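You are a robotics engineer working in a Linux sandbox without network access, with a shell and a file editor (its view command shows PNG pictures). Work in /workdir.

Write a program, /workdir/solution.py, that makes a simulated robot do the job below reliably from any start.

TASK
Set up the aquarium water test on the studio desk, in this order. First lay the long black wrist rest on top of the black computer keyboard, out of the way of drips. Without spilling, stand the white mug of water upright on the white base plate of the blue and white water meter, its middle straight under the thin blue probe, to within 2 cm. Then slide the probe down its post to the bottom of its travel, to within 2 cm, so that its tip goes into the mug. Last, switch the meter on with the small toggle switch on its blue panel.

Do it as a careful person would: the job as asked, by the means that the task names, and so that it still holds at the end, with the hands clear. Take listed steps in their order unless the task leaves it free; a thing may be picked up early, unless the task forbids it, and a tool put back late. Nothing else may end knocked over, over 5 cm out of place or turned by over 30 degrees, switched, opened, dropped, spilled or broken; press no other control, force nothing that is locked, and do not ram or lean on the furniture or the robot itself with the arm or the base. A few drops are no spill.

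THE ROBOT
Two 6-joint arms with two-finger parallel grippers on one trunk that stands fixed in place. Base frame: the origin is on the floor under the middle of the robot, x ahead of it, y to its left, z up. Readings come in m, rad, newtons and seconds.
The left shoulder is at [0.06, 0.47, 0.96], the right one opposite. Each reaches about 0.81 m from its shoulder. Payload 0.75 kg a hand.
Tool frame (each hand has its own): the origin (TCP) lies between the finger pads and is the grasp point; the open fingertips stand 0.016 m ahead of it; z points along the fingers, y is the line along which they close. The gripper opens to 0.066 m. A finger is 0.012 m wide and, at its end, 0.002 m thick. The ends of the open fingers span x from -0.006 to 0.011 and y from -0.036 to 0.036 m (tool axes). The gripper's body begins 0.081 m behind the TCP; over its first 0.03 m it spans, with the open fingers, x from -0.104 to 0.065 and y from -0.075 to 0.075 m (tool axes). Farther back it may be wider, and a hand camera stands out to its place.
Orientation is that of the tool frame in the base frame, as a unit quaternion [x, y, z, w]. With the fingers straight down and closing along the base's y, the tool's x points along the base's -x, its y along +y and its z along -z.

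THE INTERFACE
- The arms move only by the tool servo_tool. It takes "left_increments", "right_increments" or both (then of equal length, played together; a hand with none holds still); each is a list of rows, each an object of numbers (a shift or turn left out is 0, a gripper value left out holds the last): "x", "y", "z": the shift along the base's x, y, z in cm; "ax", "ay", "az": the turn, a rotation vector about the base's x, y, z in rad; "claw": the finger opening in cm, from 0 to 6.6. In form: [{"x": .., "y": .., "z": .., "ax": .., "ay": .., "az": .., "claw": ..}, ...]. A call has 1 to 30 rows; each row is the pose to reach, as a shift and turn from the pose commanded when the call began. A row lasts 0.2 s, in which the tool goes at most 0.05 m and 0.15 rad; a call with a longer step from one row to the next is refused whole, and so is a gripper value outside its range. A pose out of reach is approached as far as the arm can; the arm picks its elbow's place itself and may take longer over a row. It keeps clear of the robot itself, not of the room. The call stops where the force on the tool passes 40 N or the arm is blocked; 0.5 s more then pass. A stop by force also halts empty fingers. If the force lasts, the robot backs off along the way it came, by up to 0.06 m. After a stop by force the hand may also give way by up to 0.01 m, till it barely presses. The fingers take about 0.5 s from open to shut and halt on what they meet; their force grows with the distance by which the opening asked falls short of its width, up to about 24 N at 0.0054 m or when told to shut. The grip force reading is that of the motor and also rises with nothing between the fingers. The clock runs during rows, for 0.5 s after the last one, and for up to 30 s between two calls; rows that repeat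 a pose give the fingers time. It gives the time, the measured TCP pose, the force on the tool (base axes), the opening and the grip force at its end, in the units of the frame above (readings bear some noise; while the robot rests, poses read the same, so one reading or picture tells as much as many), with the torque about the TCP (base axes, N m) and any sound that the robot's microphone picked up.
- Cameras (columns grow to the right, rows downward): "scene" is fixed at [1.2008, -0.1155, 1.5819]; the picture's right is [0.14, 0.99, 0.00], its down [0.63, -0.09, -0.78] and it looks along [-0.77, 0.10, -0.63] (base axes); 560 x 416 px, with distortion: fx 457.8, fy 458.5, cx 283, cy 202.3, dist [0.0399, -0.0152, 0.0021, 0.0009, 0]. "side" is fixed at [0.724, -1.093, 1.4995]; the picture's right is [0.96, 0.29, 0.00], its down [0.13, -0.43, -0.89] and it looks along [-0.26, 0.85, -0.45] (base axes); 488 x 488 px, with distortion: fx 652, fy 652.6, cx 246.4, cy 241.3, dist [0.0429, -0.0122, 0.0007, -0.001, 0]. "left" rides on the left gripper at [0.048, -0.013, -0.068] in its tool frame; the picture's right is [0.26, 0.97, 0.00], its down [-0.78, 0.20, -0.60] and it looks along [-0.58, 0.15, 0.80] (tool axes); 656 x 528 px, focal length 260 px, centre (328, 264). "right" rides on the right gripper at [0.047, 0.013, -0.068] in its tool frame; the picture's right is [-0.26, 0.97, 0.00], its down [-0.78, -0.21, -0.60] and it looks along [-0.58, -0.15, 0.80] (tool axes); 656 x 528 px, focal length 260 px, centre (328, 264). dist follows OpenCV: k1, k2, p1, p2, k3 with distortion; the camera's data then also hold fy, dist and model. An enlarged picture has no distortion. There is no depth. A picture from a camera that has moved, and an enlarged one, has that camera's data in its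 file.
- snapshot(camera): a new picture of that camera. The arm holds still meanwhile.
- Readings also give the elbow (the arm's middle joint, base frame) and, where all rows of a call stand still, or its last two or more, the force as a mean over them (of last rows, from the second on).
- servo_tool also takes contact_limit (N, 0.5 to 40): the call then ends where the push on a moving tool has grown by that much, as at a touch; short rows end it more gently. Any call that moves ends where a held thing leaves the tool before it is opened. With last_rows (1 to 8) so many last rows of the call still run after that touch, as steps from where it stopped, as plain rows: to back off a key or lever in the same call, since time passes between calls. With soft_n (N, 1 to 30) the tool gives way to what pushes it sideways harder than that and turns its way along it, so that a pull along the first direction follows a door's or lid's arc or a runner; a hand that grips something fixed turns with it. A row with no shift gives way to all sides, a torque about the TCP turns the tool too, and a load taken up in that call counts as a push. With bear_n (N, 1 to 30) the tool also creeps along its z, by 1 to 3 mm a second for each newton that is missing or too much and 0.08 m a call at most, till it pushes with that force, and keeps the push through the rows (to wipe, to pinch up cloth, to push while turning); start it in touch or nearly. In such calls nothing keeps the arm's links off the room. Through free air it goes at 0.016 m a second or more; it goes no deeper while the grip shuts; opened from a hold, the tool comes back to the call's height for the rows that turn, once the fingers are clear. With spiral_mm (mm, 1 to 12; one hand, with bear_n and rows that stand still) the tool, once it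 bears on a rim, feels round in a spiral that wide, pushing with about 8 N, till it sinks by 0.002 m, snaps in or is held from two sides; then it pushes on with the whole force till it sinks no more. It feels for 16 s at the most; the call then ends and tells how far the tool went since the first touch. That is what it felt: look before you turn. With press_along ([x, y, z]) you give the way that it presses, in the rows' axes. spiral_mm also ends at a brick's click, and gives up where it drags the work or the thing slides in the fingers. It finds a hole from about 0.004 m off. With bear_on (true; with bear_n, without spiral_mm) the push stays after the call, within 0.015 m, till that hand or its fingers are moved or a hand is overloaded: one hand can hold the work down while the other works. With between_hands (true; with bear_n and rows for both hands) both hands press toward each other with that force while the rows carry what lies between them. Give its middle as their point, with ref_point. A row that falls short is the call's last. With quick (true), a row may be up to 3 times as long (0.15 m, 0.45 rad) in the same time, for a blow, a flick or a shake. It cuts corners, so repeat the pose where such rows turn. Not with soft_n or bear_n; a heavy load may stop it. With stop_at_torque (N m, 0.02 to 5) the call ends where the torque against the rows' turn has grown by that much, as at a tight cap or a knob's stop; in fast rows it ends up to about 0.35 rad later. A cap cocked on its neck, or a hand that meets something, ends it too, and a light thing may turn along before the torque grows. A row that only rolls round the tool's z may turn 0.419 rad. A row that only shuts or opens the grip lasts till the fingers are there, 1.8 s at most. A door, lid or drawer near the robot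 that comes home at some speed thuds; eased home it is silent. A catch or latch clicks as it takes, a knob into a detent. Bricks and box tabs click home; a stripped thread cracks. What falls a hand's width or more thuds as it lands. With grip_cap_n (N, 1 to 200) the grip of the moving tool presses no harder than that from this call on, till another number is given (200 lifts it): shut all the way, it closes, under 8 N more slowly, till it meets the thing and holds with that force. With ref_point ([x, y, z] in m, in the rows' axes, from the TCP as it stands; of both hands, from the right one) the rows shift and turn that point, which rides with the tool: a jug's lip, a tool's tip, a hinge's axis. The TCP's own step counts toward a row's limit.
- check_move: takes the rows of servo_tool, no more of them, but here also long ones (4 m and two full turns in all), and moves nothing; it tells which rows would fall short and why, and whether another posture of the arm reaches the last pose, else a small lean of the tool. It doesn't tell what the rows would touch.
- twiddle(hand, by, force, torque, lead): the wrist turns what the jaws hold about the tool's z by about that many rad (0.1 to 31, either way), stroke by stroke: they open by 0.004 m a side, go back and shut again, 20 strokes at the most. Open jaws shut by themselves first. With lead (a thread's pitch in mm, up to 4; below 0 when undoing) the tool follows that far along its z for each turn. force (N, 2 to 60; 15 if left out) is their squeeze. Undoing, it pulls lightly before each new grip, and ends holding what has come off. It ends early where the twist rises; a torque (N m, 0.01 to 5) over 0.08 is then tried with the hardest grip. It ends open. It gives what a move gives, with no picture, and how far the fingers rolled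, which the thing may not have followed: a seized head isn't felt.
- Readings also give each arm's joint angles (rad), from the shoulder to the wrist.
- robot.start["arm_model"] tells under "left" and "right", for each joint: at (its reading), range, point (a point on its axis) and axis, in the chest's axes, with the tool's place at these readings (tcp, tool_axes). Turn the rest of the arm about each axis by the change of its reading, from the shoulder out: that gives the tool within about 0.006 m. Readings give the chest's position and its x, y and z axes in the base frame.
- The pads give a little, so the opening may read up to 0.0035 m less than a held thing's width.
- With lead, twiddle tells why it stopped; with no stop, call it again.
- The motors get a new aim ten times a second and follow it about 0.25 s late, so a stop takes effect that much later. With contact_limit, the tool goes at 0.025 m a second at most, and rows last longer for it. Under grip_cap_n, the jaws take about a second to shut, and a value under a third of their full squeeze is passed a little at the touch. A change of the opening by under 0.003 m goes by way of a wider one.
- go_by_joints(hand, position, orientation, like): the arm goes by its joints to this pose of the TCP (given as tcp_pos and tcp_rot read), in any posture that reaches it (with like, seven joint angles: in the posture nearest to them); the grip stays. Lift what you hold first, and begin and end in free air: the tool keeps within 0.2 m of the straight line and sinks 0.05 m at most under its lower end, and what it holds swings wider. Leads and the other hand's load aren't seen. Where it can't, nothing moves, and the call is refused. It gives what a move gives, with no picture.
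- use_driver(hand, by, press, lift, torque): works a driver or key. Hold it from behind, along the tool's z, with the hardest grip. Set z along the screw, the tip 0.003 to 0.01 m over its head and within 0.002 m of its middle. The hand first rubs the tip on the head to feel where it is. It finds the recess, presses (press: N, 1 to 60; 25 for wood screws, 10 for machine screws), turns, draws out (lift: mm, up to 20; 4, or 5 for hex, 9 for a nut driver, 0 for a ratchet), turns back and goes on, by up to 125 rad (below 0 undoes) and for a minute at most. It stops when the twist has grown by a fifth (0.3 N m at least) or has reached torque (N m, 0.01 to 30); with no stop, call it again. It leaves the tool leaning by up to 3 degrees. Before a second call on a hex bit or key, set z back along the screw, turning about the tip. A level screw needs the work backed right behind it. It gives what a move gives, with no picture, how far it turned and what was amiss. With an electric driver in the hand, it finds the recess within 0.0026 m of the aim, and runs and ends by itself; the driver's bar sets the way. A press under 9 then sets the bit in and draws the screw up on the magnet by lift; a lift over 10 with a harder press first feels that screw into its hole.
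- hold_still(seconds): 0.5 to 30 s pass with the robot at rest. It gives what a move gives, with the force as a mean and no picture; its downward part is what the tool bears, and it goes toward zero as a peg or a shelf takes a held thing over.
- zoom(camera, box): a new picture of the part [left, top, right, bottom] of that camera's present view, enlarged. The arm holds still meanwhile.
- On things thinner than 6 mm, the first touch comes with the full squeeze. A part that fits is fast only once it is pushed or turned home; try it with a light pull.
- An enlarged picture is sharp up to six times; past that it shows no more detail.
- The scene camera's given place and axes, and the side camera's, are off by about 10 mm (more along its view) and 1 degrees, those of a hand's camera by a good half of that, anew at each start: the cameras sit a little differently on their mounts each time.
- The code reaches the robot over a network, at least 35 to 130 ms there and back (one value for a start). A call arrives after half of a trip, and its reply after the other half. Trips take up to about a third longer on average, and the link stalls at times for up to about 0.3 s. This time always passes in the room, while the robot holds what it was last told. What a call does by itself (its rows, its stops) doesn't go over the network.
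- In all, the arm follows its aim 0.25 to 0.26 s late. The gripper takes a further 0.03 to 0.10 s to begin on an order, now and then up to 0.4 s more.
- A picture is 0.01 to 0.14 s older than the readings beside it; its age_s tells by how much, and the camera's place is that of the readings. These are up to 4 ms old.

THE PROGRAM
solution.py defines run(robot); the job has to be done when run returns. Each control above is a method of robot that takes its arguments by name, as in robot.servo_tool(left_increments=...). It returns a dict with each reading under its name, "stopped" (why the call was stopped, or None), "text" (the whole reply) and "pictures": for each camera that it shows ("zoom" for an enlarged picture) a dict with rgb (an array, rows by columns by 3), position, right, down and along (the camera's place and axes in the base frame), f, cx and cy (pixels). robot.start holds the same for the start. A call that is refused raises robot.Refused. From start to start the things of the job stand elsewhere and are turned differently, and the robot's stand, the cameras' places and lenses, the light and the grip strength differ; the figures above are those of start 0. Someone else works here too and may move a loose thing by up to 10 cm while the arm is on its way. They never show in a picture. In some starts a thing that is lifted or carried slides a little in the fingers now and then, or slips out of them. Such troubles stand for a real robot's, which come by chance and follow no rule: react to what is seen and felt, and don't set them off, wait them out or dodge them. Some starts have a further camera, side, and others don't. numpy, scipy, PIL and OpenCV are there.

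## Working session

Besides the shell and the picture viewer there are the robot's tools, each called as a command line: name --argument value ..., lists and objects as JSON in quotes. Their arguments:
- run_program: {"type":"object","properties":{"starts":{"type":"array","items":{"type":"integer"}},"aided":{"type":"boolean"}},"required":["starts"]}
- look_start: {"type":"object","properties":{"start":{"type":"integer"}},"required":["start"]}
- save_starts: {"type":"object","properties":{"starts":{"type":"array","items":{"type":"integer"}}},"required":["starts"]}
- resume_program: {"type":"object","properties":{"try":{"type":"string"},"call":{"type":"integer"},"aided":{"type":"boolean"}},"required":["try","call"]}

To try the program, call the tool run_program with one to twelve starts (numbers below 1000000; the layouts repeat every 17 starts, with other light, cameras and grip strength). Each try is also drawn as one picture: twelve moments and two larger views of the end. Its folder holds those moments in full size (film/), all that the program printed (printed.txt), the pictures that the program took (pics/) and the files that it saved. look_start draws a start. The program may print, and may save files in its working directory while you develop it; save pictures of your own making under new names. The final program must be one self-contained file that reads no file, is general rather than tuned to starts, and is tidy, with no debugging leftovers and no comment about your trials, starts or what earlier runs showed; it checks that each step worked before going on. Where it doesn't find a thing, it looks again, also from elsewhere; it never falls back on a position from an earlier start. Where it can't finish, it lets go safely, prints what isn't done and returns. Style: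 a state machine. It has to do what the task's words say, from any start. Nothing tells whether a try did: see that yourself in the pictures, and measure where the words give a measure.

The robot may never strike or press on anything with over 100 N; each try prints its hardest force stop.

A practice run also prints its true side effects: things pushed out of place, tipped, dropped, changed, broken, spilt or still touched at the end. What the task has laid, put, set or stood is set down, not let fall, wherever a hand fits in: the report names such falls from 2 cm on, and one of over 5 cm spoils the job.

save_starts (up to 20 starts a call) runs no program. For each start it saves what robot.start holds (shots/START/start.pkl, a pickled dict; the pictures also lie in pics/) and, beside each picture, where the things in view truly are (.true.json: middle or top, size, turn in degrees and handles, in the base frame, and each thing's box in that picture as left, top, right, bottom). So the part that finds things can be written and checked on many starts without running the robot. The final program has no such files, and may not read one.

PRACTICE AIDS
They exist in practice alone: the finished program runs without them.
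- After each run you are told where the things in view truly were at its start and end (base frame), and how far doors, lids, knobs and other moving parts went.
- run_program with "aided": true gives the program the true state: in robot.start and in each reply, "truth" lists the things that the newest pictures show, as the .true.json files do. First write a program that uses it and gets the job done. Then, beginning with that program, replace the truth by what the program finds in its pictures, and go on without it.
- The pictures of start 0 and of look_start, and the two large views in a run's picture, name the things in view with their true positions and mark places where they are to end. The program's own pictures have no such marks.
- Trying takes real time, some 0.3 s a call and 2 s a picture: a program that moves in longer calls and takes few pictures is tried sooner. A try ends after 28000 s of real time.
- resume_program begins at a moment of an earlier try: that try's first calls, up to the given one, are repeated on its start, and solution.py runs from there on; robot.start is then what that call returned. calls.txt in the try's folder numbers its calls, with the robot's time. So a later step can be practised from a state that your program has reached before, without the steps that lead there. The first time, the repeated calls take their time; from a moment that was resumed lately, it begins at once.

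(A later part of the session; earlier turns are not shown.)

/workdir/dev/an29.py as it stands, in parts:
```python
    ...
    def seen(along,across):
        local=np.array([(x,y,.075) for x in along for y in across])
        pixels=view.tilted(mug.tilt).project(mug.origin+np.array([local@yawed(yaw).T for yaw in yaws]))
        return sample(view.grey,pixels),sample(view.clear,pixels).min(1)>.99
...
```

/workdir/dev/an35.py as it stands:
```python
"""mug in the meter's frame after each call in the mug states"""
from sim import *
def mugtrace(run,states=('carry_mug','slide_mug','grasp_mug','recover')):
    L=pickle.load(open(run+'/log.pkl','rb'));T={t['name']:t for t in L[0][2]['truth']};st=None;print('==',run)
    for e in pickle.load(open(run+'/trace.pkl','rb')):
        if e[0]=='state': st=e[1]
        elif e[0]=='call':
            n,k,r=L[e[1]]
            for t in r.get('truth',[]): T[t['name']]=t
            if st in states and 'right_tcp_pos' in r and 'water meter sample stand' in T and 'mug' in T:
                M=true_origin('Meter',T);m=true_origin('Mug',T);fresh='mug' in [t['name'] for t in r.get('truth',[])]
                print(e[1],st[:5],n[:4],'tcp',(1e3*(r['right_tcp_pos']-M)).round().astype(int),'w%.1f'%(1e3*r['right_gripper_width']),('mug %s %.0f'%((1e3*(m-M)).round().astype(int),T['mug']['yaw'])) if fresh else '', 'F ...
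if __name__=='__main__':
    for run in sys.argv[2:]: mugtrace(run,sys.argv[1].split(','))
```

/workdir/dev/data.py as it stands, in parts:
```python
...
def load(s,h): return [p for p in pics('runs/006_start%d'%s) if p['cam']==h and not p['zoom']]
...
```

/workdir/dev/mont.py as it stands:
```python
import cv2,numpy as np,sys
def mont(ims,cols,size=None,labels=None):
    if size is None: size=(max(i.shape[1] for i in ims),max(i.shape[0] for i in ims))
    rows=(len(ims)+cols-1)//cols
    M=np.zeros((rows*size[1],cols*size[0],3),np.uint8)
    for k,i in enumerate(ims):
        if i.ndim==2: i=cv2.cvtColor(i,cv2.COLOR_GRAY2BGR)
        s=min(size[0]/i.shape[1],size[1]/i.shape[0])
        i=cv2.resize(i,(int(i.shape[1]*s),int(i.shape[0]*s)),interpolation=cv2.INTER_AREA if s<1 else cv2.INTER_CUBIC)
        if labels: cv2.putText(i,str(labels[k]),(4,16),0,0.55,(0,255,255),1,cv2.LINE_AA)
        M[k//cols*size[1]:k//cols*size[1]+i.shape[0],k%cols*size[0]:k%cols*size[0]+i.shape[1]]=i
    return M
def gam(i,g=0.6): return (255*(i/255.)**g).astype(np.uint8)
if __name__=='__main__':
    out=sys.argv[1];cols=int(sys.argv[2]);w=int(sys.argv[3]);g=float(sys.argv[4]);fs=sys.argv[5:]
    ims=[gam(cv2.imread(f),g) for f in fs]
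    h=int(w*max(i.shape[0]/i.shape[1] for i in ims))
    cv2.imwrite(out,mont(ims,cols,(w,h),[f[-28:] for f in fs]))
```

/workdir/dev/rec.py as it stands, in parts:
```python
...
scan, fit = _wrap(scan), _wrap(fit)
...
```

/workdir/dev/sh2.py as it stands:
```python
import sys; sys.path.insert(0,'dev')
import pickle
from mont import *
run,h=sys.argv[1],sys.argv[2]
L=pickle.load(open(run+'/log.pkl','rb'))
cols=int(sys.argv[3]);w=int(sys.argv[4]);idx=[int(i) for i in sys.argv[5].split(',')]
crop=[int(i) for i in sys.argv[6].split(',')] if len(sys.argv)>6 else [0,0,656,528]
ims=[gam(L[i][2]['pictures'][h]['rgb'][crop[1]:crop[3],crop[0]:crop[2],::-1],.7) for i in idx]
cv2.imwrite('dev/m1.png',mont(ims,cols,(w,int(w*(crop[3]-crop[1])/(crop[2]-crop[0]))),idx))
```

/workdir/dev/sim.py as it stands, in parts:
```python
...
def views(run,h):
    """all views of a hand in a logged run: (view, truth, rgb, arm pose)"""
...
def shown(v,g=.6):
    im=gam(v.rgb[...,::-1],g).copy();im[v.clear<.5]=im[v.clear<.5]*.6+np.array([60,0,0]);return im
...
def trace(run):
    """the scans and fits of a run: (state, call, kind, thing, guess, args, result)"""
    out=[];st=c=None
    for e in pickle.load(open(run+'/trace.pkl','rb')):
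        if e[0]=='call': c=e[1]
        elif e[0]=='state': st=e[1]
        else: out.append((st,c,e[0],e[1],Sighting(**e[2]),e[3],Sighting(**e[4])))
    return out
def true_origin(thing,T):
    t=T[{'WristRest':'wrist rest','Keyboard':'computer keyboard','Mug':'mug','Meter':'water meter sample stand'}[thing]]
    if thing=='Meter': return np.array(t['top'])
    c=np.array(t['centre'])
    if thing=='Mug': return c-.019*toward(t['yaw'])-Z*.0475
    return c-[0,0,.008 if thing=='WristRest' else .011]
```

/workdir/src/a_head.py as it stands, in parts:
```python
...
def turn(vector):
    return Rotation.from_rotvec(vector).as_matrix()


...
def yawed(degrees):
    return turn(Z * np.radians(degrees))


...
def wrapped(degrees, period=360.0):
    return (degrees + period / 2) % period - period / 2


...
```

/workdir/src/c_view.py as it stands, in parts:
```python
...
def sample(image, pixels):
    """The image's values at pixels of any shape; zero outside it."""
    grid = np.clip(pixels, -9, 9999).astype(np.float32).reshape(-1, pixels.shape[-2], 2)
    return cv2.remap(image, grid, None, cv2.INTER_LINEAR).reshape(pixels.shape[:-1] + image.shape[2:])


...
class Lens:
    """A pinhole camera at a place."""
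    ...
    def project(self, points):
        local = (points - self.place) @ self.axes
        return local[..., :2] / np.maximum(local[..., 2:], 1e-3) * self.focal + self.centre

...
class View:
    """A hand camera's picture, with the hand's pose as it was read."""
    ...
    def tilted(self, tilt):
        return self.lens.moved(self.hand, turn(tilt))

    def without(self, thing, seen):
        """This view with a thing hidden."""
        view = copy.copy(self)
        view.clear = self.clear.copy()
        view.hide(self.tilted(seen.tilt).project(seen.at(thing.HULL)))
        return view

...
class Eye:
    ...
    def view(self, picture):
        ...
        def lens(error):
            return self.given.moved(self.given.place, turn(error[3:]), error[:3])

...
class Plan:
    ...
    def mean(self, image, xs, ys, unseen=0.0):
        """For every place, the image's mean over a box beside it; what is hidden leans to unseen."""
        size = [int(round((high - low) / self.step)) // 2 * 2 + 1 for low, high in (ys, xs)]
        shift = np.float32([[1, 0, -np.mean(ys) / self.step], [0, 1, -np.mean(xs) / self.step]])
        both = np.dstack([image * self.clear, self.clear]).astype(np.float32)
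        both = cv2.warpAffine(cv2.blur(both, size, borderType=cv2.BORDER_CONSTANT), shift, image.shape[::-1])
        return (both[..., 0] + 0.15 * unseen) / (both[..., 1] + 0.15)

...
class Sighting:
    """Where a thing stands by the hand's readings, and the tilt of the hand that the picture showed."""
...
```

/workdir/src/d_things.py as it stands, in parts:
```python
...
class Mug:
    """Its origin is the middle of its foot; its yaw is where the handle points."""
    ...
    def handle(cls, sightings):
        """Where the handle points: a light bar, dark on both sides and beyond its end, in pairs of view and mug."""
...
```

run_program --starts '[10,24,18,29,31,37]' --aided true

```text
start 10: the program ran to its end; ended at 188 s after 126 calls; force stops 0; side effects: none; picture: runs/013_start10/film.png
truly, at the start (base frame, m): wrist rest middle [0.435, 0.402, 0.798], turned 89.0 degrees; computer keyboard middle [0.575, 0.322, 0.801], turned -89.0 degrees; mug middle [0.389, -0.065, 0.837], turned -90.0 degrees; water meter sample stand top [0.52, -0.246, 0.802], turned -90.0 degrees; water meter probe middle [0.548, -0.246, 1.03], slid to 0.0011 (shut 0.0, open 0.103); water meter power switch middle [0.499, -0.336, 0.854], turned to -0.0 degrees (shut 0.0, open 50.0); water meter read button middle [0.505, -0.383, 0.845], slid to -0.0 (shut 0.0, open 0.002); computer keyboard space bar key middle [0.519, 0.396, 0.806], slid to -0.0 (shut 0.0, open 0.002); stage piano a sharp one key middle [0.327, 0.462, 0.736], turned to -0.0 degrees (shut 0.0, open 3.0); stage piano g sharp one key middle [0.327, 0.488, 0.736], turned to -0.0 degrees (shut 0.0, open 3.0); stage piano f sharp one key middle [0.327, 0.515, 0.736], turned to -0.0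 degrees (shut 0.0, open 3.0); computer keyboard z key middle [0.539, 0.504, 0.806], slid to -0.0 (shut 0.0, open 0.002); stage piano c sharp two key middle [0.327, 0.42, 0.736], turned to -0.0 degrees (shut 0.0, open 3.0); stage piano c sharp six key middle [0.327, -0.241, 0.736], turned to -0.0 degrees (shut 0.0, open 3.0); stage piano a sharp five key middle [0.327, -0.199, 0.736], turned to -0.0 degrees (shut 0.0, open 3.0); stage piano a one key middle [0.29, 0.476, 0.728], turned to -0.0 degrees (shut 0.0, open 3.0)
truly, at the end (base frame, m): wrist rest middle [0.435, 0.402, 0.798], turned 89.0 degrees; computer keyboard middle [0.575, 0.322, 0.801], turned -89.0 degrees; mug middle [0.513, -0.246, 0.849], turned -152.0 degrees; water meter sample stand top [0.522, -0.247, 0.802], turned -90.0 degrees; water meter probe middle [0.549, -0.247, 1.029], slid to 0.0016 (shut 0.0, open 0.103); water meter power switch middle [0.5, -0.336, 0.854], turned to -0.0 degrees (shut 0.0, open 50.0); water meter read button middle [0.505, -0.384, 0.845], slid to -0.0 (shut 0.0, open 0.002); water meter middle [0.536, -0.302, 0.931], turned -90.0 degrees; computer mouse middle [0.55, -0.045, 0.811], turned -98.0 degrees; workstation b five key middle [0.728, -0.17, 0.854], turned to -0.0 degrees (shut 0.0, open 3.0); workstation c six key middle [0.729, -0.189, 0.854], turned to -0.0 degrees (shut 0.0, open 3.0); workstation d six key middle [0.729, -0.214, 0.854], turned to -0.0 degrees (shut 0.0, open 3.0); workstation a five key middle [0.727, -0.145, 0.854], turned to -0.0 degrees (shut 0.0, open 3.0); workstation e six key middle [0.729, -0.24, 0.854], turned to -0.0 degrees (shut 0.0, open 3.0); workstation f six key middle [0.728, -0.259, 0.854], turned to -0.0 degrees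 (shut 0.0, open 3.0); workstation g five key middle [0.727, -0.12, 0.854], turned to -0.0 degrees (shut 0.0, open 3.0)
truly, parts that move: water meter probe slides from 0 (shut) to 103 (open) mm: 1.1 at the start, 1.1 to 1.6 on the way, 1.6 at the end; water meter power switch turns from 0 (shut) to 50 (open) degrees: -0 at the start, -0 to -0 on the way, -0 at the end; water meter read button slides from 0 (shut) to 2 (open) mm: -0 at the start, -0 to -0 on the way, -0 at the end; computer keyboard space bar key slides from 0 (shut) to 2 (open) mm: -0 at the start, -0 to -0 on the way, -0 at the end; stage piano a sharp one key turns from 0 (shut) to 3 (open) degrees: -0 at the start, -0 to -0 on the way, -0 at the end; stage piano g sharp one key turns from 0 (shut) to 3 (open) degrees: -0 at the start, -0 to -0 on the way, -0 at the end; stage piano f sharp one key turns from 0 (shut) to 3 (open) degrees: -0 at the start, -0 to -0 on the way, -0 at the end; computer keyboard z key slides from 0 (shut) to 2 (open) mm: -0 at the start, -0 to -0 on the way, -0 at the end
carry_mug: the right hand cannot reach [ 0.364 -0.154  0.892]
carry_mug: the right hand cannot reach [ 0.357 -0.158  0.892]
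carry_mug: the mug slides in the fingers

start 24: the program ran to its end; ended at 180 s after 115 calls; force stops 0; side effects: none; picture: runs/013_start24/film.png
truly, at the start (base frame, m): wrist rest middle [0.451, 0.251, 0.798], turned -81.0 degrees; computer keyboard middle [0.625, 0.272, 0.801], turned -89.0 degrees; mug middle [0.423, -0.211, 0.837], turned -90.0 degrees; water meter sample stand top [0.57, -0.296, 0.802], turned -90.0 degrees; water meter probe middle [0.598, -0.296, 1.03], slid to 0.0011 (shut 0.0, open 0.103); water meter power switch middle [0.55, -0.386, 0.854], turned to -0.0 degrees (shut 0.0, open 50.0); stage piano f sharp one key middle [0.377, 0.465, 0.736], turned to -0.0 degrees (shut 0.0, open 3.0); stage piano g sharp one key middle [0.377, 0.438, 0.736], turned to -0.0 degrees (shut 0.0, open 3.0); stage piano d sharp one key middle [0.377, 0.507, 0.736], turned to -0.0 degrees (shut 0.0, open 3.0); stage piano f one key middle [0.34, 0.476, 0.728], turned to -0.0 degrees (shut 0.0, open 3.0); stage piano g one key middle [0.339, 0.451, 0.728], turned to -0.0 degrees (shut 0.0, open 3.0); stage piano e one key middle [0.341, 0.495, 0.728], turned to -0.0 degrees (shut 0.0, open 3.0); stage piano a sharp one key middle [0.377, 0.412, 0.736], turned to -0.0 degrees (shut 0.0, open 3.0); stage piano a one key middle [0.339, 0.426, 0.728], turned to -0.0 degrees (shut 0.0, open 3.0); stage piano c sharp one key middle [0.377, 0.535, 0.736], turned to -0.0 degrees (shut 0.0, open 3.0); stage piano d one key middle [0.342, 0.521, 0.728], turned to -0.0 degrees (shut 0.0, open 3.0)
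truly, at the end (base frame, m): wrist rest middle [0.451, 0.251, 0.798], turned -81.0 degrees; computer keyboard middle [0.625, 0.272, 0.801], turned -89.0 degrees; mug middle [0.423, -0.211, 0.837], turned -90.0 degrees; water meter sample stand top [0.57, -0.296, 0.802], turned -90.0 degrees; water meter probe middle [0.598, -0.296, 1.03], slid to 0.0011 (shut 0.0, open 0.103); water meter power switch middle [0.55, -0.386, 0.854], turned to -0.0 degrees (shut 0.0, open 50.0); stage piano d sharp five key middle [0.377, -0.154, 0.736], turned to -0.0 degrees (shut 0.0, open 3.0); stage piano c sharp five key middle [0.377, -0.126, 0.736], turned to -0.0 degrees (shut 0.0, open 3.0); stage piano f sharp five key middle [0.377, -0.196, 0.736], turned to -0.0 degrees (shut 0.0, open 3.0); stage piano d five key middle [0.342, -0.14, 0.728], turned to -0.0 degrees (shut 0.0, open 3.0); stage piano e five key middle [0.341, -0.166, 0.728], turned to -0.0 degrees (shut 0.0, open 3.0); stage piano f five key middle [0.34, -0.185, 0.728], turned to -0.0 degrees (shut 0.0, open 3.0); stage piano c five key middle [0.341, -0.114, 0.728], turned to -0.0 degrees (shut 0.0, open 3.0); stage piano a sharp four key middle [0.377, -0.084, 0.736], turned to -0.0 degrees (shut 0.0, open 3.0); stage piano b four key middle [0.34, -0.095, 0.728], turned to -0.0 degrees (shut 0.0, open 3.0); stage piano g sharp five key middle [0.377, -0.222, 0.736], turned to -0.0 degrees (shut 0.0, open 3.0)
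truly, parts that move: water meter probe slides from 0 (shut) to 103 (open) mm: 1.1 at the start, 1.1 to 1.1 on the way, 1.1 at the end; water meter power switch turns from 0 (shut) to 50 (open) degrees: -0 at the start, -0 to -0 on the way, -0 at the end; stage piano f sharp one key turns from 0 (shut) to 3 (open) degrees: -0 at the start, -0 to -0 on the way, -0 at the end; stage piano g sharp one key turns from 0 (shut) to 3 (open) degrees: -0 at the start, -0 to -0 on the way, -0 at the end; stage piano d sharp one key turns from 0 (shut) to 3 (open) degrees: -0 at the start, -0 to -0 on the way, -0 at the end; stage piano f one key turns from 0 (shut) to 3 (open) degrees: -0 at the start, -0 to -0 on the way, -0 at the end; stage piano g one key turns from 0 (shut) to 3 (open) degrees: -0 at the start, -0 to -0 on the way, -0 at the end; stage piano e one key turns from 0 (shut) to 3 (open) degrees: -0 at the start, -0 to -0 on the way, -0 at the end
grasp_mug: the right hand cannot reach [ 0.398 -0.163  0.932]
grasp_mug: the right hand cannot reach [ 0.401 -0.163  0.931]
grasp_mug: the right hand cannot reach [ 0.4   -0.163  0.931]
grasp_mug: the right hand cannot reach [ 0.398 -0.163  0.932]
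grasp_mug: the right hand cannot reach [ 0.398 -0.163  0.933]
grasp_mug: the right hand cannot reach [ 0.401 -0.163  0.931]
grasp_mug: the right hand cannot reach [ 0.4   -0.162  0.931]
grasp_mug: the right hand cannot reach [ 0.399 -0.163  0.933]
Not done: standing the mug under the probe; lowering the probe; switching the meter on

start 18: the program ran to its end; ended at 374 s after 234 calls; force stops 0; side effects: none; picture: runs/013_start18/film.png
truly, at the start (base frame, m): wrist rest middle [0.43, 0.35, 0.798], turned -93.0 degrees; computer keyboard middle [0.575, 0.372, 0.801], turned -89.0 degrees; mug middle [0.376, -0.199, 0.837], turned -90.0 degrees; water meter sample stand top [0.52, -0.196, 0.802], turned -90.0 degrees; water meter probe middle [0.548, -0.196, 1.03], slid to 0.0011 (shut 0.0, open 0.103); water meter power switch middle [0.5, -0.286, 0.854], turned to -0.0 degrees (shut 0.0, open 50.0); water meter read button middle [0.505, -0.333, 0.845], slid to -0.0 (shut 0.0, open 0.002); computer keyboard space bar key middle [0.519, 0.446, 0.806], slid to -0.0 (shut 0.0, open 0.002); stage piano c sharp two key middle [0.327, 0.47, 0.736], turned to -0.0 degrees (shut 0.0, open 3.0); stage piano d sharp two key middle [0.327, 0.442, 0.736], turned to -0.0 degrees (shut 0.0, open 3.0); stage piano a sharp one key middle [0.327, 0.512, 0.736], turned to -0.0 degrees (shut 0.0, open 3.0); stage piano c sharp six key middle [0.327, -0.191, 0.736], turned to -0.0 degrees (shut 0.0, open 3.0); stage piano d sharp six key middle [0.327, -0.219, 0.736], turned to -0.0 degrees (shut 0.0, open 3.0); stage piano f sharp two key middle [0.327, 0.4, 0.736], turned to -0.0 degrees (shut 0.0, open 3.0); stage piano g sharp one key middle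 [0.327, 0.538, 0.736], turned to -0.0 degrees (shut 0.0, open 3.0); stage piano d two key middle [0.292, 0.456, 0.728], turned to -0.0 degrees (shut 0.0, open 3.0)
truly, at the end (base frame, m): wrist rest middle [0.43, 0.35, 0.798], turned -93.0 degrees; computer keyboard middle [0.575, 0.372, 0.801], turned -89.0 degrees; mug middle [0.409, -0.107, 0.837], turned 113.0 degrees; water meter sample stand top [0.521, -0.196, 0.802], turned -90.0 degrees; water meter probe middle [0.549, -0.197, 1.03], slid to 0.0012 (shut 0.0, open 0.103); water meter power switch middle [0.5, -0.286, 0.854], turned to -0.0 degrees (shut 0.0, open 50.0); stage piano a sharp five key middle [0.327, -0.149, 0.736], turned to -0.0 degrees (shut 0.0, open 3.0); water meter read button middle [0.505, -0.333, 0.845], slid to -0.0 (shut 0.0, open 0.002); stage piano g sharp five key middle [0.327, -0.122, 0.736], turned to -0.0 degrees (shut 0.0, open 3.0); stage piano c sharp six key middle [0.327, -0.191, 0.736], turned to -0.0 degrees (shut 0.0, open 3.0); stage piano f sharp five key middle [0.327, -0.096, 0.736], turned to -0.0 degrees (shut 0.0, open 3.0); stage piano d sharp six key middle [0.327, -0.219, 0.736], turned to -0.0 degrees (shut 0.0, open 3.0); stage piano b five key middle [0.29, -0.16, 0.728], turned to -0.0 degrees (shut 0.0, open 3.0); stage piano a five key middle [0.289, -0.135, 0.728], turned to -0.0 degrees (shut 0.0, open 3.0); stage piano c six key middle [0.291, -0.179, 0.728], turned to -0.0 degrees (shut 0.0, open 3.0); stage piano g five key middle [0.289, -0.11, 0.728], turned to -0.0 degrees (shut 0.0, open 3.0)
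truly, parts that move: water meter probe slides from 0 (shut) to 103 (open) mm: 1.1 at the start, 1.1 to 1.2 on the way, 1.2 at the end; water meter power switch turns from 0 (shut) to 50 (open) degrees: -0 at the start, -0 to -0 on the way, -0 at the end; water meter read button slides from 0 (shut) to 2 (open) mm: -0 at the start, -0 to -0 on the way, -0 at the end; computer keyboard space bar key slides from 0 (shut) to 2 (open) mm: -0 at the start, -0 to -0 on the way, -0 at the end; stage piano c sharp two key turns from 0 (shut) to 3 (open) degrees: -0 at the start, -0 to -0 on the way, -0 at the end; stage piano d sharp two key turns from 0 (shut) to 3 (open) degrees: -0 at the start, -0 to -0 on the way, -0 at the end; stage piano a sharp one key turns from 0 (shut) to 3 (open) degrees: -0 at the start, -0 to -0 on the way, -0 at the end; stage piano c sharp six key turns from 0 (shut) to 3 (open) degrees: -0 at the start, -0 to -0 on the way, -0 at the end
carry_mug: the mug needs another grip to turn its handle
carry_mug: the mug needs another grip to turn its handle
carry_mug: the mug needs another grip to turn its handle
carry_mug: the mug needs another grip to turn its handle
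carry_mug: the mug needs another grip to turn its handle
carry_mug: the mug needs another grip to turn its handle
Not done: standing the mug under the probe; lowering the probe; switching the meter on

start 29: the program ran to its end; ended at 139 s after 90 calls; force stops 0; side effects: none; picture: runs/013_start29/film.png
truly, at the start (base frame, m): wrist rest middle [0.454, 0.387, 0.798], turned -81.0 degrees; computer keyboard middle [0.625, 0.322, 0.801], turned -89.0 degrees; mug middle [0.447, -0.243, 0.837], turned -90.0 degrees; water meter sample stand top [0.57, -0.246, 0.802], turned -90.0 degrees; water meter probe middle [0.598, -0.246, 1.03], slid to 0.0011 (shut 0.0, open 0.103); water meter power switch middle [0.549, -0.336, 0.854], turned to -0.0 degrees (shut 0.0, open 50.0); stage piano a sharp one key middle [0.377, 0.462, 0.736], turned to -0.0 degrees (shut 0.0, open 3.0); stage piano g sharp one key middle [0.377, 0.488, 0.736], turned to -0.0 degrees (shut 0.0, open 3.0); stage piano a one key middle [0.34, 0.476, 0.728], turned to -0.0 degrees (shut 0.0, open 3.0); stage piano f sharp one key middle [0.377, 0.515, 0.736], turned to -0.0 degrees (shut 0.0, open 3.0); stage piano b one key middle [0.34, 0.45, 0.728], turned to -0.0 degrees (shut 0.0, open 3.0); stage piano c sharp two key middle [0.377, 0.42, 0.736], turned to -0.0 degrees (shut 0.0, open 3.0); stage piano g one key middle [0.34, 0.501, 0.728], turned to -0.0 degrees (shut 0.0, open 3.0); stage piano g sharp five key middle [0.377, -0.173, 0.736], turned to -0.0 degrees (shut 0.0, open 3.0); stage piano c two key middle [0.341, 0.431, 0.728], turned to -0.0 degrees (shut 0.0, open 3.0); stage piano a sharp five key middle [0.377, -0.199, 0.736], turned to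 -0.0 degrees (shut 0.0, open 3.0)
truly, at the end (base frame, m): wrist rest middle [0.454, 0.387, 0.798], turned -81.0 degrees; computer keyboard middle [0.625, 0.322, 0.801], turned -89.0 degrees; mug middle [0.56, -0.25, 0.849], turned -142.0 degrees; water meter sample stand top [0.57, -0.246, 0.802], turned -90.0 degrees; water meter probe middle [0.598, -0.246, 1.03], slid to 0.0012 (shut 0.0, open 0.103); water meter power switch middle [0.549, -0.336, 0.854], turned to -0.0 degrees (shut 0.0, open 50.0); computer mouse middle [0.6, -0.045, 0.811], turned -98.0 degrees; water meter read button middle [0.555, -0.383, 0.845], slid to -0.0 (shut 0.0, open 0.002); water meter middle [0.585, -0.301, 0.931], turned -90.0 degrees; stage piano g sharp five key middle [0.377, -0.173, 0.736], turned to -0.0 degrees (shut 0.0, open 3.0); stage piano f sharp five key middle [0.377, -0.146, 0.736], turned to -0.0 degrees (shut 0.0, open 3.0); stage piano a sharp five key middle [0.377, -0.199, 0.736], turned to -0.0 degrees (shut 0.0, open 3.0); stage piano d sharp five key middle [0.377, -0.104, 0.736], turned to -0.0 degrees (shut 0.0, open 3.0); stage piano c sharp six key middle [0.377, -0.241, 0.736], turned to -0.0 degrees (shut 0.0, open 3.0); stage piano c sharp five key middle [0.377, -0.076, 0.736], turned to -0.0 degrees (shut 0.0, open 3.0); stage piano d sharp six key middle [0.377, -0.269, 0.736], turned to -0.0 degrees (shut 0.0, open 3.0)
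truly, parts that move: water meter probe slides from 0 (shut) to 103 (open) mm: 1.1 at the start, 1.1 to 1.2 on the way, 1.2 at the end; water meter power switch turns from 0 (shut) to 50 (open) degrees: -0 at the start, -0 to -0 on the way, -0 at the end; stage piano a sharp one key turns from 0 (shut) to 3 (open) degrees: -0 at the start, -0 to -0 on the way, -0 at the end; stage piano g sharp one key turns from 0 (shut) to 3 (open) degrees: -0 at the start, -0 to -0 on the way, -0 at the end; stage piano a one key turns from 0 (shut) to 3 (open) degrees: -0 at the start, -0 to -0 on the way, -0 at the end; stage piano f sharp one key turns from 0 (shut) to 3 (open) degrees: -0 at the start, -0 to -0 on the way, -0 at the end; stage piano b one key turns from 0 (shut) to 3 (open) degrees: -0 at the start, -0 to -0 on the way, -0 at the end; stage piano c sharp two key turns from 0 (shut) to 3 (open) degrees: -0 at the start, -0 to -0 on the way, -0 at the end
carry_mug: the right hand cannot reach [ 0.428 -0.139  0.893]
carry_mug: the right hand cannot reach [ 0.415 -0.145  0.891]

start 31: the program ran to its end; ended at 169 s after 111 calls; force stops 0; side effects: none; picture: runs/013_start31/film.png
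truly, at the start (base frame, m): wrist rest middle [0.406, 0.217, 0.798], turned 88.0 degrees; computer keyboard middle [0.551, 0.246, 0.801], turned 94.0 degrees; mug middle [0.389, -0.244, 0.837], turned -90.0 degrees; water meter sample stand top [0.52, -0.296, 0.802], turned -90.0 degrees; water meter probe middle [0.548, -0.296, 1.03], slid to 0.0011 (shut 0.0, open 0.103); water meter power switch middle [0.499, -0.386, 0.854], turned to -0.0 degrees (shut 0.0, open 50.0); water meter read button middle [0.505, -0.433, 0.845], slid to -0.0 (shut 0.0, open 0.002); water meter middle [0.535, -0.351, 0.931], turned -90.0 degrees; stage piano f sharp one key middle [0.327, 0.465, 0.736], turned to -0.0 degrees (shut 0.0, open 3.0); stage piano g sharp one key middle [0.327, 0.438, 0.736], turned to -0.0 degrees (shut 0.0, open 3.0); stage piano d sharp one key middle [0.327, 0.507, 0.736], turned to -0.0 degrees (shut 0.0, open 3.0); stage piano f sharp six key middle [0.327, -0.361, 0.736], turned to -0.0 degrees (shut 0.0, open 3.0); stage piano g sharp six key middle [0.327, -0.388, 0.736], turned to -0.0 degrees (shut 0.0, open 3.0); stage piano a sharp one key middle [0.327, 0.412, 0.736], turned to -0.0 degrees (shut 0.0, open 3.0); stage piano d sharp six key middle [0.327, -0.319, 0.736], turned to -0.0 degrees (shut 0.0, open 3.0); stage piano c sharp one key middle [0.327, 0.535, 0.736], turned to -0.0 degrees (shut 0.0, open 3.0)
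truly, at the end (base frame, m): wrist rest middle [0.406, 0.217, 0.798], turned 88.0 degrees; computer keyboard middle [0.551, 0.246, 0.801], turned 94.0 degrees; mug middle [0.389, -0.244, 0.837], turned -90.0 degrees; water meter sample stand top [0.52, -0.296, 0.802], turned -90.0 degrees; water meter probe middle [0.548, -0.296, 1.03], slid to 0.0011 (shut 0.0, open 0.103); water meter power switch middle [0.499, -0.386, 0.854], turned to -0.0 degrees (shut 0.0, open 50.0); stage piano d sharp five key middle [0.327, -0.154, 0.736], turned to -0.0 degrees (shut 0.0, open 3.0); stage piano c sharp five key middle [0.327, -0.126, 0.736], turned to -0.0 degrees (shut 0.0, open 3.0); stage piano f sharp five key middle [0.327, -0.196, 0.736], turned to -0.0 degrees (shut 0.0, open 3.0); stage piano a sharp four key middle [0.327, -0.084, 0.736], turned to -0.0 degrees (shut 0.0, open 3.0); stage piano d five key middle [0.292, -0.14, 0.728], turned to -0.0 degrees (shut 0.0, open 3.0); stage piano e five key middle [0.291, -0.166, 0.728], turned to -0.0 degrees (shut 0.0, open 3.0); stage piano g sharp five key middle [0.327, -0.223, 0.736], turned to -0.0 degrees (shut 0.0, open 3.0); stage piano c five key middle [0.291, -0.114, 0.728], turned to -0.0 degrees (shut 0.0, open 3.0); stage piano f five key middle [0.29, -0.185, 0.728], turned to -0.0 degrees (shut 0.0, open 3.0); stage piano b four key middle [0.29, -0.095, 0.728], turned to -0.0 degrees (shut 0.0, open 3.0)
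truly, parts that move: water meter probe slides from 0 (shut) to 103 (open) mm: 1.1 at the start, 1.1 to 1.1 on the way, 1.1 at the end; water meter power switch turns from 0 (shut) to 50 (open) degrees: -0 at the start, -0 to -0 on the way, -0 at the end; water meter read button slides from 0 (shut) to 2 (open) mm: -0 at the start, -0 to -0 on the way, -0 at the end; stage piano f sharp one key turns from 0 (shut) to 3 (open) degrees: -0 at the start, -0 to -0 on the way, -0 at the end; stage piano g sharp one key turns from 0 (shut) to 3 (open) degrees: -0 at the start, -0 to -0 on the way, -0 at the end; stage piano d sharp one key turns from 0 (shut) to 3 (open) degrees: -0 at the start, -0 to -0 on the way, -0 at the end; stage piano f sharp six key turns from 0 (shut) to 3 (open) degrees: -0 at the start, -0 to -0 on the way, -0 at the end; stage piano g sharp six key turns from 0 (shut) to 3 (open) degrees: -0 at the start, -0 to -0 on the way, -0 at the end
grasp_mug: the right hand cannot reach [ 0.36  -0.206  0.927]
grasp_mug: the right hand cannot reach [ 0.362 -0.206  0.928]
grasp_mug: the right hand cannot reach [ 0.361 -0.206  0.929]
grasp_mug: the right hand cannot reach [ 0.362 -0.206  0.927]
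grasp_mug: the right hand cannot reach [ 0.361 -0.206  0.927]
grasp_mug: the right hand cannot reach [ 0.362 -0.206  0.928]
grasp_mug: the right hand cannot reach [ 0.362 -0.205  0.929]
grasp_mug: the right hand cannot reach [ 0.361 -0.206  0.928]
Not done: standing the mug under the probe; lowering the probe; switching the meter on

start 37: the program ran to its end; ended at 269 s after 162 calls; force stops 0; side effects: none; picture: runs/013_start37/film.png
truly, at the start (base frame, m): wrist rest middle [0.427, 0.393, 0.798], turned 96.0 degrees; computer keyboard middle [0.575, 0.372, 0.801], turned -89.0 degrees; mug middle [0.381, -0.006, 0.837], turned -90.0 degrees; water meter sample stand top [0.52, -0.196, 0.802], turned -90.0 degrees; water meter probe middle [0.548, -0.196, 1.03], slid to 0.0011 (shut 0.0, open 0.103); water meter power switch middle [0.499, -0.286, 0.854], turned to -0.0 degrees (shut 0.0, open 50.0); water meter read button middle [0.505, -0.333, 0.845], slid to -0.0 (shut 0.0, open 0.002); stage piano c sharp six key middle [0.327, -0.191, 0.736], turned to -0.0 degrees (shut 0.0, open 3.0); stage piano a sharp five key middle [0.327, -0.149, 0.736], turned to -0.0 degrees (shut 0.0, open 3.0); stage piano d sharp six key middle [0.327, -0.219, 0.736], turned to -0.0 degrees (shut 0.0, open 3.0); stage piano d sharp four key middle [0.327, 0.111, 0.736], turned to -0.0 degrees (shut 0.0, open 3.0); stage piano f sharp four key middle [0.327, 0.069, 0.736], turned to -0.0 degrees (shut 0.0, open 3.0); stage piano g sharp five key middle [0.327, -0.123, 0.736], turned to -0.0 degrees (shut 0.0, open 3.0); water meter middle [0.535, -0.251, 0.931], turned -90.0 degrees; stage piano c sharp four key middle [0.327, 0.139, 0.736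], turned to -0.0 degrees (shut 0.0, open 3.0); stage piano g sharp four key middle [0.327, 0.043, 0.736], turned to -0.0 degrees (shut 0.0, open 3.0)
truly, at the end (base frame, m): wrist rest middle [0.427, 0.393, 0.798], turned 96.0 degrees; computer keyboard middle [0.575, 0.372, 0.801], turned -89.0 degrees; mug middle [0.403, -0.106, 0.837], turned 103.0 degrees; water meter sample stand top [0.52, -0.196, 0.802], turned -90.0 degrees; water meter probe middle [0.548, -0.196, 1.03], slid to 0.0011 (shut 0.0, open 0.103); water meter power switch middle [0.499, -0.286, 0.854], turned to -0.0 degrees (shut 0.0, open 50.0); stage piano a sharp five key middle [0.327, -0.149, 0.736], turned to -0.0 degrees (shut 0.0, open 3.0); stage piano g sharp five key middle [0.327, -0.123, 0.736], turned to -0.0 degrees (shut 0.0, open 3.0); water meter read button middle [0.505, -0.333, 0.845], slid to -0.0 (shut 0.0, open 0.002); stage piano f sharp five key middle [0.327, -0.096, 0.736], turned to -0.0 degrees (shut 0.0, open 3.0); stage piano c sharp six key middle [0.327, -0.191, 0.736], turned to -0.0 degrees (shut 0.0, open 3.0); stage piano a five key middle [0.289, -0.135, 0.728], turned to -0.0 degrees (shut 0.0, open 3.0); stage piano b five key middle [0.29, -0.16, 0.728], turned to -0.0 degrees (shut 0.0, open 3.0); stage piano d sharp six key middle [0.327, -0.219, 0.736], turned to -0.0 degrees (shut 0.0, open 3.0); stage piano g five key middle [0.289, -0.11, 0.728], turned to -0.0 degrees (shut 0.0, open 3.0); stage piano c six key middle [0.291, -0.179, 0.728], turned to -0.0 degrees (shut 0.0, open 3.0)
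truly, parts that move: water meter probe slides from 0 (shut) to 103 (open) mm: 1.1 at the start, 1.1 to 1.1 on the way, 1.1 at the end; water meter power switch turns from 0 (shut) to 50 (open) degrees: -0 at the start, -0 to -0 on the way, -0 at the end; water meter read button slides from 0 (shut) to 2 (open) mm: -0 at the start, -0 to -0 on the way, -0 at the end; stage piano c sharp six key turns from 0 (shut) to 3 (open) degrees: -0 at the start, -0 to -0 on the way, -0 at the end; stage piano a sharp five key turns from 0 (shut) to 3 (open) degrees: -0 at the start, -0 to -0 on the way, -0 at the end; stage piano d sharp six key turns from 0 (shut) to 3 (open) degrees: -0 at the start, -0 to -0 on the way, -0 at the end; stage piano d sharp four key turns from 0 (shut) to 3 (open) degrees: -0 at the start, -0 to -0 on the way, -0 at the end; stage piano f sharp four key turns from 0 (shut) to 3 (open) degrees: -0 at the start, -0 to -0 on the way, -0 at the end
grasp_mug: the right hand cannot reach [ 0.387 -0.112  0.932]
carry_mug: the mug needs another grip to turn its handle
carry_mug: the mug needs another grip to turn its handle
grasp_mug: the right hand cannot reach [ 0.378 -0.109  0.932]
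grasp_mug: the right hand cannot reach [ 0.376 -0.108  0.931]
grasp_mug: the right hand cannot reach [ 0.378 -0.109  0.932]
Not done: standing the mug under the probe; lowering the probe; switching the meter on
```

```bash
cd /workdir && cat > dev/an40.py <<'EOF'
from sim import *
def hovers(pattern='runs/013*'):
    out=[]
    for run in sorted(glob.glob(pattern)):
        V={v.call:v for v in views(run,'right')};tr=trace(run);seen=set()
        for (st,c,k,th,g,a,r),nx in zip(tr,tr[1:]):
            if st=='grasp_mug' and k=='scan' and th=='Mug':
                key=round(V[c].truth['mug']['yaw']/12)
                if key not in seen: seen.add(key);out.append((run,V[c],nx[6]))
    return out
if __name__=='__main__':
    ims=[];lab=[]
    H=hovers();pickle.dump([(a,vars(v)['rgb'],) for a,v,r in H[:0]],open('dev/x.pkl','wb'))
    for run,v,r in H:
        u=v.tilted(r.tilt).project(r.origin+Z*.08).astype(int);im=np.pad(shown(v),((120,120),(120,120),(0,0)));ims.append(im[u[1]:u[1]+240,u[0]:u[0]+240]);lab.append('%s %d %d'%(run[14:],v.truth['mug']['yaw'],Mug.handle([(v,r)])))
    cv2.imwrite('dev/m1.png',mont(ims,6,(220,220),lab));print(len(ims))
EOF
python dev/an40.py
```

```text
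16
```

View /workdir/dev/m1.png

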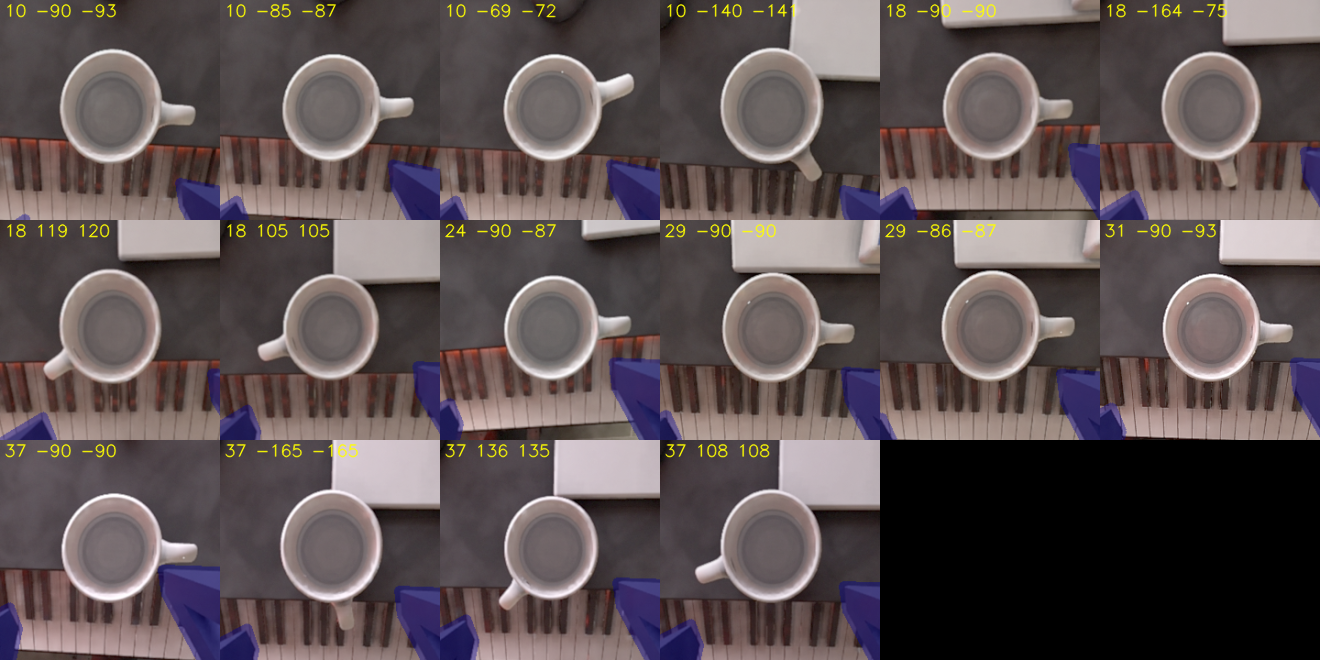

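```bash
cd /workdir && cat > dev/an41.py <<'EOF'
from an40 import *
H=hovers();pickle.dump([(run,v.grey,v.clear,v.lens.__dict__,v.hand,v.truth['mug']['yaw'],vars(r)) for run,v,r in H],open('dev/hov.pkl','wb'))
xs=np.arange(.03,.095,.0005);ys=np.arange(-.025,.0251,.0005);G=np.stack(np.meshgrid(xs,ys,[.075],indexing='ij'),-1)[:,:,0]
acc=[]
for run,v,r in H:
    y=v.truth['mug']['yaw'];h=Mug.handle([(v,r)])
    if abs(wrapped(h-y))<8: acc.append(sample(v.grey,v.tilted(r.tilt).project(r.origin+G@yawed((h+y)/2).T)))
A=np.median(acc,0)
for i in range(16,110,6): print('%.3f'%xs[i],' '.join('%2d'%(10*(a-4)) for a in A[i,18:83:4]))
EOF
python dev/an41.py
```

```text
0.038 10 12 12 12 12 12 11 11 11 11 10 11 11 11 11 10 10
0.041 -1  2  5  7  8  9 10 10  9  9  9  9  9  7  4  0 -4
0.044 -6 -5 -4  0  4  3  4  5  7  6  8  9  4 -2 -5 -5 -5
0.047 -5 -5 -6 -3  3  4  5  7  8  8  9 10  2 -4 -4 -5 -4
0.050 -5 -5 -5 -4  3  6  7  9 10  9 10  9  0 -4 -5 -5 -4
0.053 -4 -4 -4 -4  2  6  7  9 10 10 11  8 -1 -4 -4 -4 -4
0.056 -4 -3 -4 -3  2  7  7  8 10 10 10  8 -1 -3 -4 -4 -4
0.059 -3 -3 -4 -3  1  7  7  7  9  9  9  7 -1 -3 -3 -3 -3
0.062 -3 -3 -3 -4  0  7  7  7  8  9  9  7 -1 -3 -3 -3 -3
0.065 -3 -3 -3 -3  0  6  6  6  7  8  9  7 -2 -3 -3 -3 -3
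0.068 -3 -3 -3 -3  0  5  6  6  6  7  7  4 -2 -4 -3 -3 -3
0.071 -3 -3 -3 -3 -3 -2  0  0  0 -1 -3 -4 -4 -4 -4 -4 -4
0.074 -3 -3 -3 -3 -4 -4 -3 -3 -3 -3 -3 -3 -3 -4 -4 -4 -4
0.077 -3 -3 -3 -4 -3 -3 -3 -3 -3 -3 -3 -3 -3 -3 -4 -4 -4
0.080 -3 -3 -4 -4 -4 -3 -3 -3 -3 -3 -3 -3 -3 -3 -4 -4 -5
0.083 -3 -3 -4 -4 -4 -4 -4 -4 -3 -3 -3 -3 -3 -3 -3 -4 -5
```

```bash
cd /workdir && cat > dev/an42.py <<'EOF'
from sim import *
def handle(view,mug,neg=.5,soft=.15):
    yaws=np.arange(-180.,180.,2.)
    turns=turn(Z*np.radians(yaws)[:,None])
    lens=view.tilted(mug.tilt)
    def grey(start,end):
        return sample(view.grey,lens.project(mug.origin+Z*.075+np.linspace(start,end,8)@turns.transpose(0,2,1)))
    steps=np.array([grey((.047,.0055*s,0),(.067,.0055*s,0))-grey((.047,.0098*s,0),(.067,.0098*s,0)) for s in(-1,1)]+[grey((.0675,-.005,0),(.0675,.005,0))-grey((.0735,-.005,0),(.0735,.005,0))])
    e=(steps/(np.abs(steps)+soft)).mean(2);e=np.maximum(e,-neg*e)
    rough=np.abs(np.diff(grey((.047,0,0),(.067,0,0)))).mean(1)
    light=grey((.047,0,0),(.067,0,0)).mean(1)-np.median(grey((.036,0,0),(.038,0,0)))
    return yaws,e.prod(0)**(1/3)-rough*0+np.minimum(light+.5,0)*.5
for run,g,cl,l,hand,y,r in pickle.load(open('dev/hov.pkl','rb')):
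    v=View.__new__(View);v.grey=g;v.clear=cl;v.lens=Lens(**l);v.hand=hand
    yaws,s=handle(v,Sighting(**r));b=s.argmax();o=np.abs(wrapped(yaws-yaws[b]))>15
    print(run[14:],y,yaws[b],'%.2f %.2f'%(s[b],s[o].max()),end=' | ')
EOF
python dev/an42.py; python - <<'EOF'
import pickle,glob
for run in ['runs/013_start10','runs/013_start29']:
    st=None;o=[]
    L=pickle.load(open(run+'/log.pkl','rb'))
    for e in pickle.load(open(run+'/trace.pkl','rb')):
        if e[0]=='state': st=e[1]
        if e[0]=='call' and st=='slide_mug' and L[e[1]][0]=='snapshot': o.append(e[1])
    print(run,o)
EOF
python dev/an35.py slide_mug runs/013_start10 runs/013_start29
```

```text
10 -90.0 -92.0 0.89 0.42 | 10 -85.0 -88.0 0.89 0.49 | 10 -69.0 -72.0 0.90 0.24 | 10 -140.0 -142.0 0.88 0.14 | 18 -90.0 -90.0 0.89 0.37 | 18 -164.0 -164.0 0.83 0.38 | 18 119.0 120.0 0.87 0.42 | 18 105.0 106.0 0.90 0.46 | 24 -90.0 -86.0 0.86 0.36 | 29 -90.0 -92.0 0.89 0.50 | 29 -86.0 -88.0 0.89 0.48 | 31 -90.0 -92.0 0.89 0.44 | 37 -90.0 -90.0 0.88 0.48 | 37 -165.0 -166.0 0.73 0.17 | 37 136.0 136.0 0.86 0.35 | 37 108.0 108.0 0.89 0.32 | runs/013_start10 [114, 116, 118, 123]
runs/013_start29 [78, 80, 82, 87]
== runs/013_start10
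113 slide serv tcp [-109   75  140] w39.9 mug [-40  37  -1] -159 F [2 1 6]
115 slide serv tcp [-104   73   76] w39.9 mug [-40  37  -1] -159 F [0 2 6]
117 slide serv tcp [-104   72   25] w39.9 mug [-40  37  -1] -159 F [0 2 5]
119 slide serv tcp [-88  64  26] w39.9 mug [-40  37  -1] -159 F [-11 -10   4]
120 slide serv tcp [-61  43  25] w40.0 mug [-11  26  -1] -152 F [-11  -6   4]
121 slide serv tcp [-47  33  26] w40.0 mug [ 2 16 -1] -152 F [-10  -7   4]
122 slide serv tcp [-41  28  25] w40.0 mug [ 8 10 -1] -152 F [-12  -7   5]
124 slide serv tcp [-60  39  68] w39.7 mug [ 8 10 -1] -152 F [ 1  0 -8]
== runs/013_start29
77 slide serv tcp [-102   70  147] w39.4 mug [-39  37  -1] -141 F [2 4 6]
79 slide serv tcp [-99  73  81] w39.4 mug [-39  37  -1] -141 F [2 4 6]
81 slide serv tcp [-96  70  31] w39.4 mug [-39  37  -1] -141 F [-1  1  5]
83 slide serv tcp [-78  62  30] w39.4 mug [-39  37  -1] -141 F [-13 -11   4]
84 slide serv tcp [-52  44  31] w39.9 mug [-14  22  -1] -142 F [-15 -11   4]
85 slide serv tcp [-39  35  31] w39.9 mug [-1 13 -1] -142 F [-16 -11   4]
86 slide serv tcp [-33  31  31] w39.9 mug [ 5  8 -1] -142 F [-13  -8   3]
88 slide serv tcp [-54  44  70] w39.4 mug [ 5  8 -1] -142 F [11 10 -6]
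```

```bash
cd /workdir && python dev/sh2.py runs/013_start10 right 4 330 114,116,118,123 && cp dev/m1.png dev/m2.png && python dev/sh2.py runs/013_start29 right 4 330 78,80,82,87 && python -c "
import cv2,numpy as np
cv2.imwrite('dev/m1.png',np.vstack([cv2.imread('dev/m2.png'),cv2.imread('dev/m1.png')]))"
cat > dev/an43.py <<'EOF'
from sim import *
for run,calls in (('runs/013_start10',[114,116,118,123]),('runs/013_start29',[78,80,82,87])):
    V={v.call:v for v in views(run,'right')};tr=trace(run)
    meter=[r for st,c,k,th,g,a,r in tr if c<calls[0] and th=='Meter'][-1];mug=[r for st,c,k,th,g,a,r in tr if c<calls[0] and th=='Mug'][-1]
    v=V[calls[0]];print(run,(1e3*(meter.origin-true_origin('Meter',v.truth))).round(),meter.tilt)
    for c in calls:
        v=V[c];g=Sighting(meter.origin+true_origin('Mug',v.truth)-true_origin('Meter',v.truth),mug.yaw,meter.tilt)
        m=fit(v,Mug,g,(18,10,6,4,3),.003,.003);w=v.without(Mug,g)
        f=fit(w,Meter,meter,(18,12,8,5,3,2),.02,.004)
        print(c,'mug %.2f/%d'%(m.score,m.count),(1e3*(m.origin-true_origin('Mug',v.truth))).round(),'meter %.2f/%d'%(f.score,f.count),(1e3*(f.origin-true_origin('Meter',v.truth))).round(),f.tilt,'%.1f'%f.yaw)
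        if f.score>.5: meter=f
EOF
python dev/an43.py
```

```text
runs/013_start10 [-9. -5. -5.] [-0.0745 -0.0549  0.    ]
114 mug 0.80/48 [-11.  -7.  -4.] meter 0.94/34 [-13. -12.  -7.] [-0.0794 -0.0451  0.    ] -3.5
116 mug 0.71/25 [-11.  -9.  -6.] meter 0.00/0 [-13. -12.  -7.] [-0.0794 -0.0451  0.    ] -3.5
118 mug 0.44/4 [-11.  -9.  -6.] meter 0.00/0 [-13. -12.  -7.] [-0.0794 -0.0451  0.    ] -3.5
123 mug 0.67/8 [-14. -13.  -2.] meter 1.00/10 [ -9. -10.  -7.] [-0.0772 -0.0424  0.    ] -4.8
runs/013_start29 [ 2. -4.  1.] [ 0.0106 -0.0086  0.    ]
78 mug 0.75/45 [ 3. -6.  2.] meter 0.91/21 [ 1. -7. -1.] [0.0143 0.0045 0.    ] -0.9
80 mug 0.62/15 [ 3. -6.  1.] meter 0.00/0 [ 1. -7. -1.] [0.0143 0.0045 0.    ] -0.9
82 mug 0.00/0 [ 1. -7. -1.] meter 0.00/0 [ 1. -7. -1.] [0.0143 0.0045 0.    ] -0.9
87 mug 0.33/1 [ 1. -7. -1.] meter 1.00/17 [ 2. -6. -1.] [0.0122 0.0009 0.    ] -1.0
```

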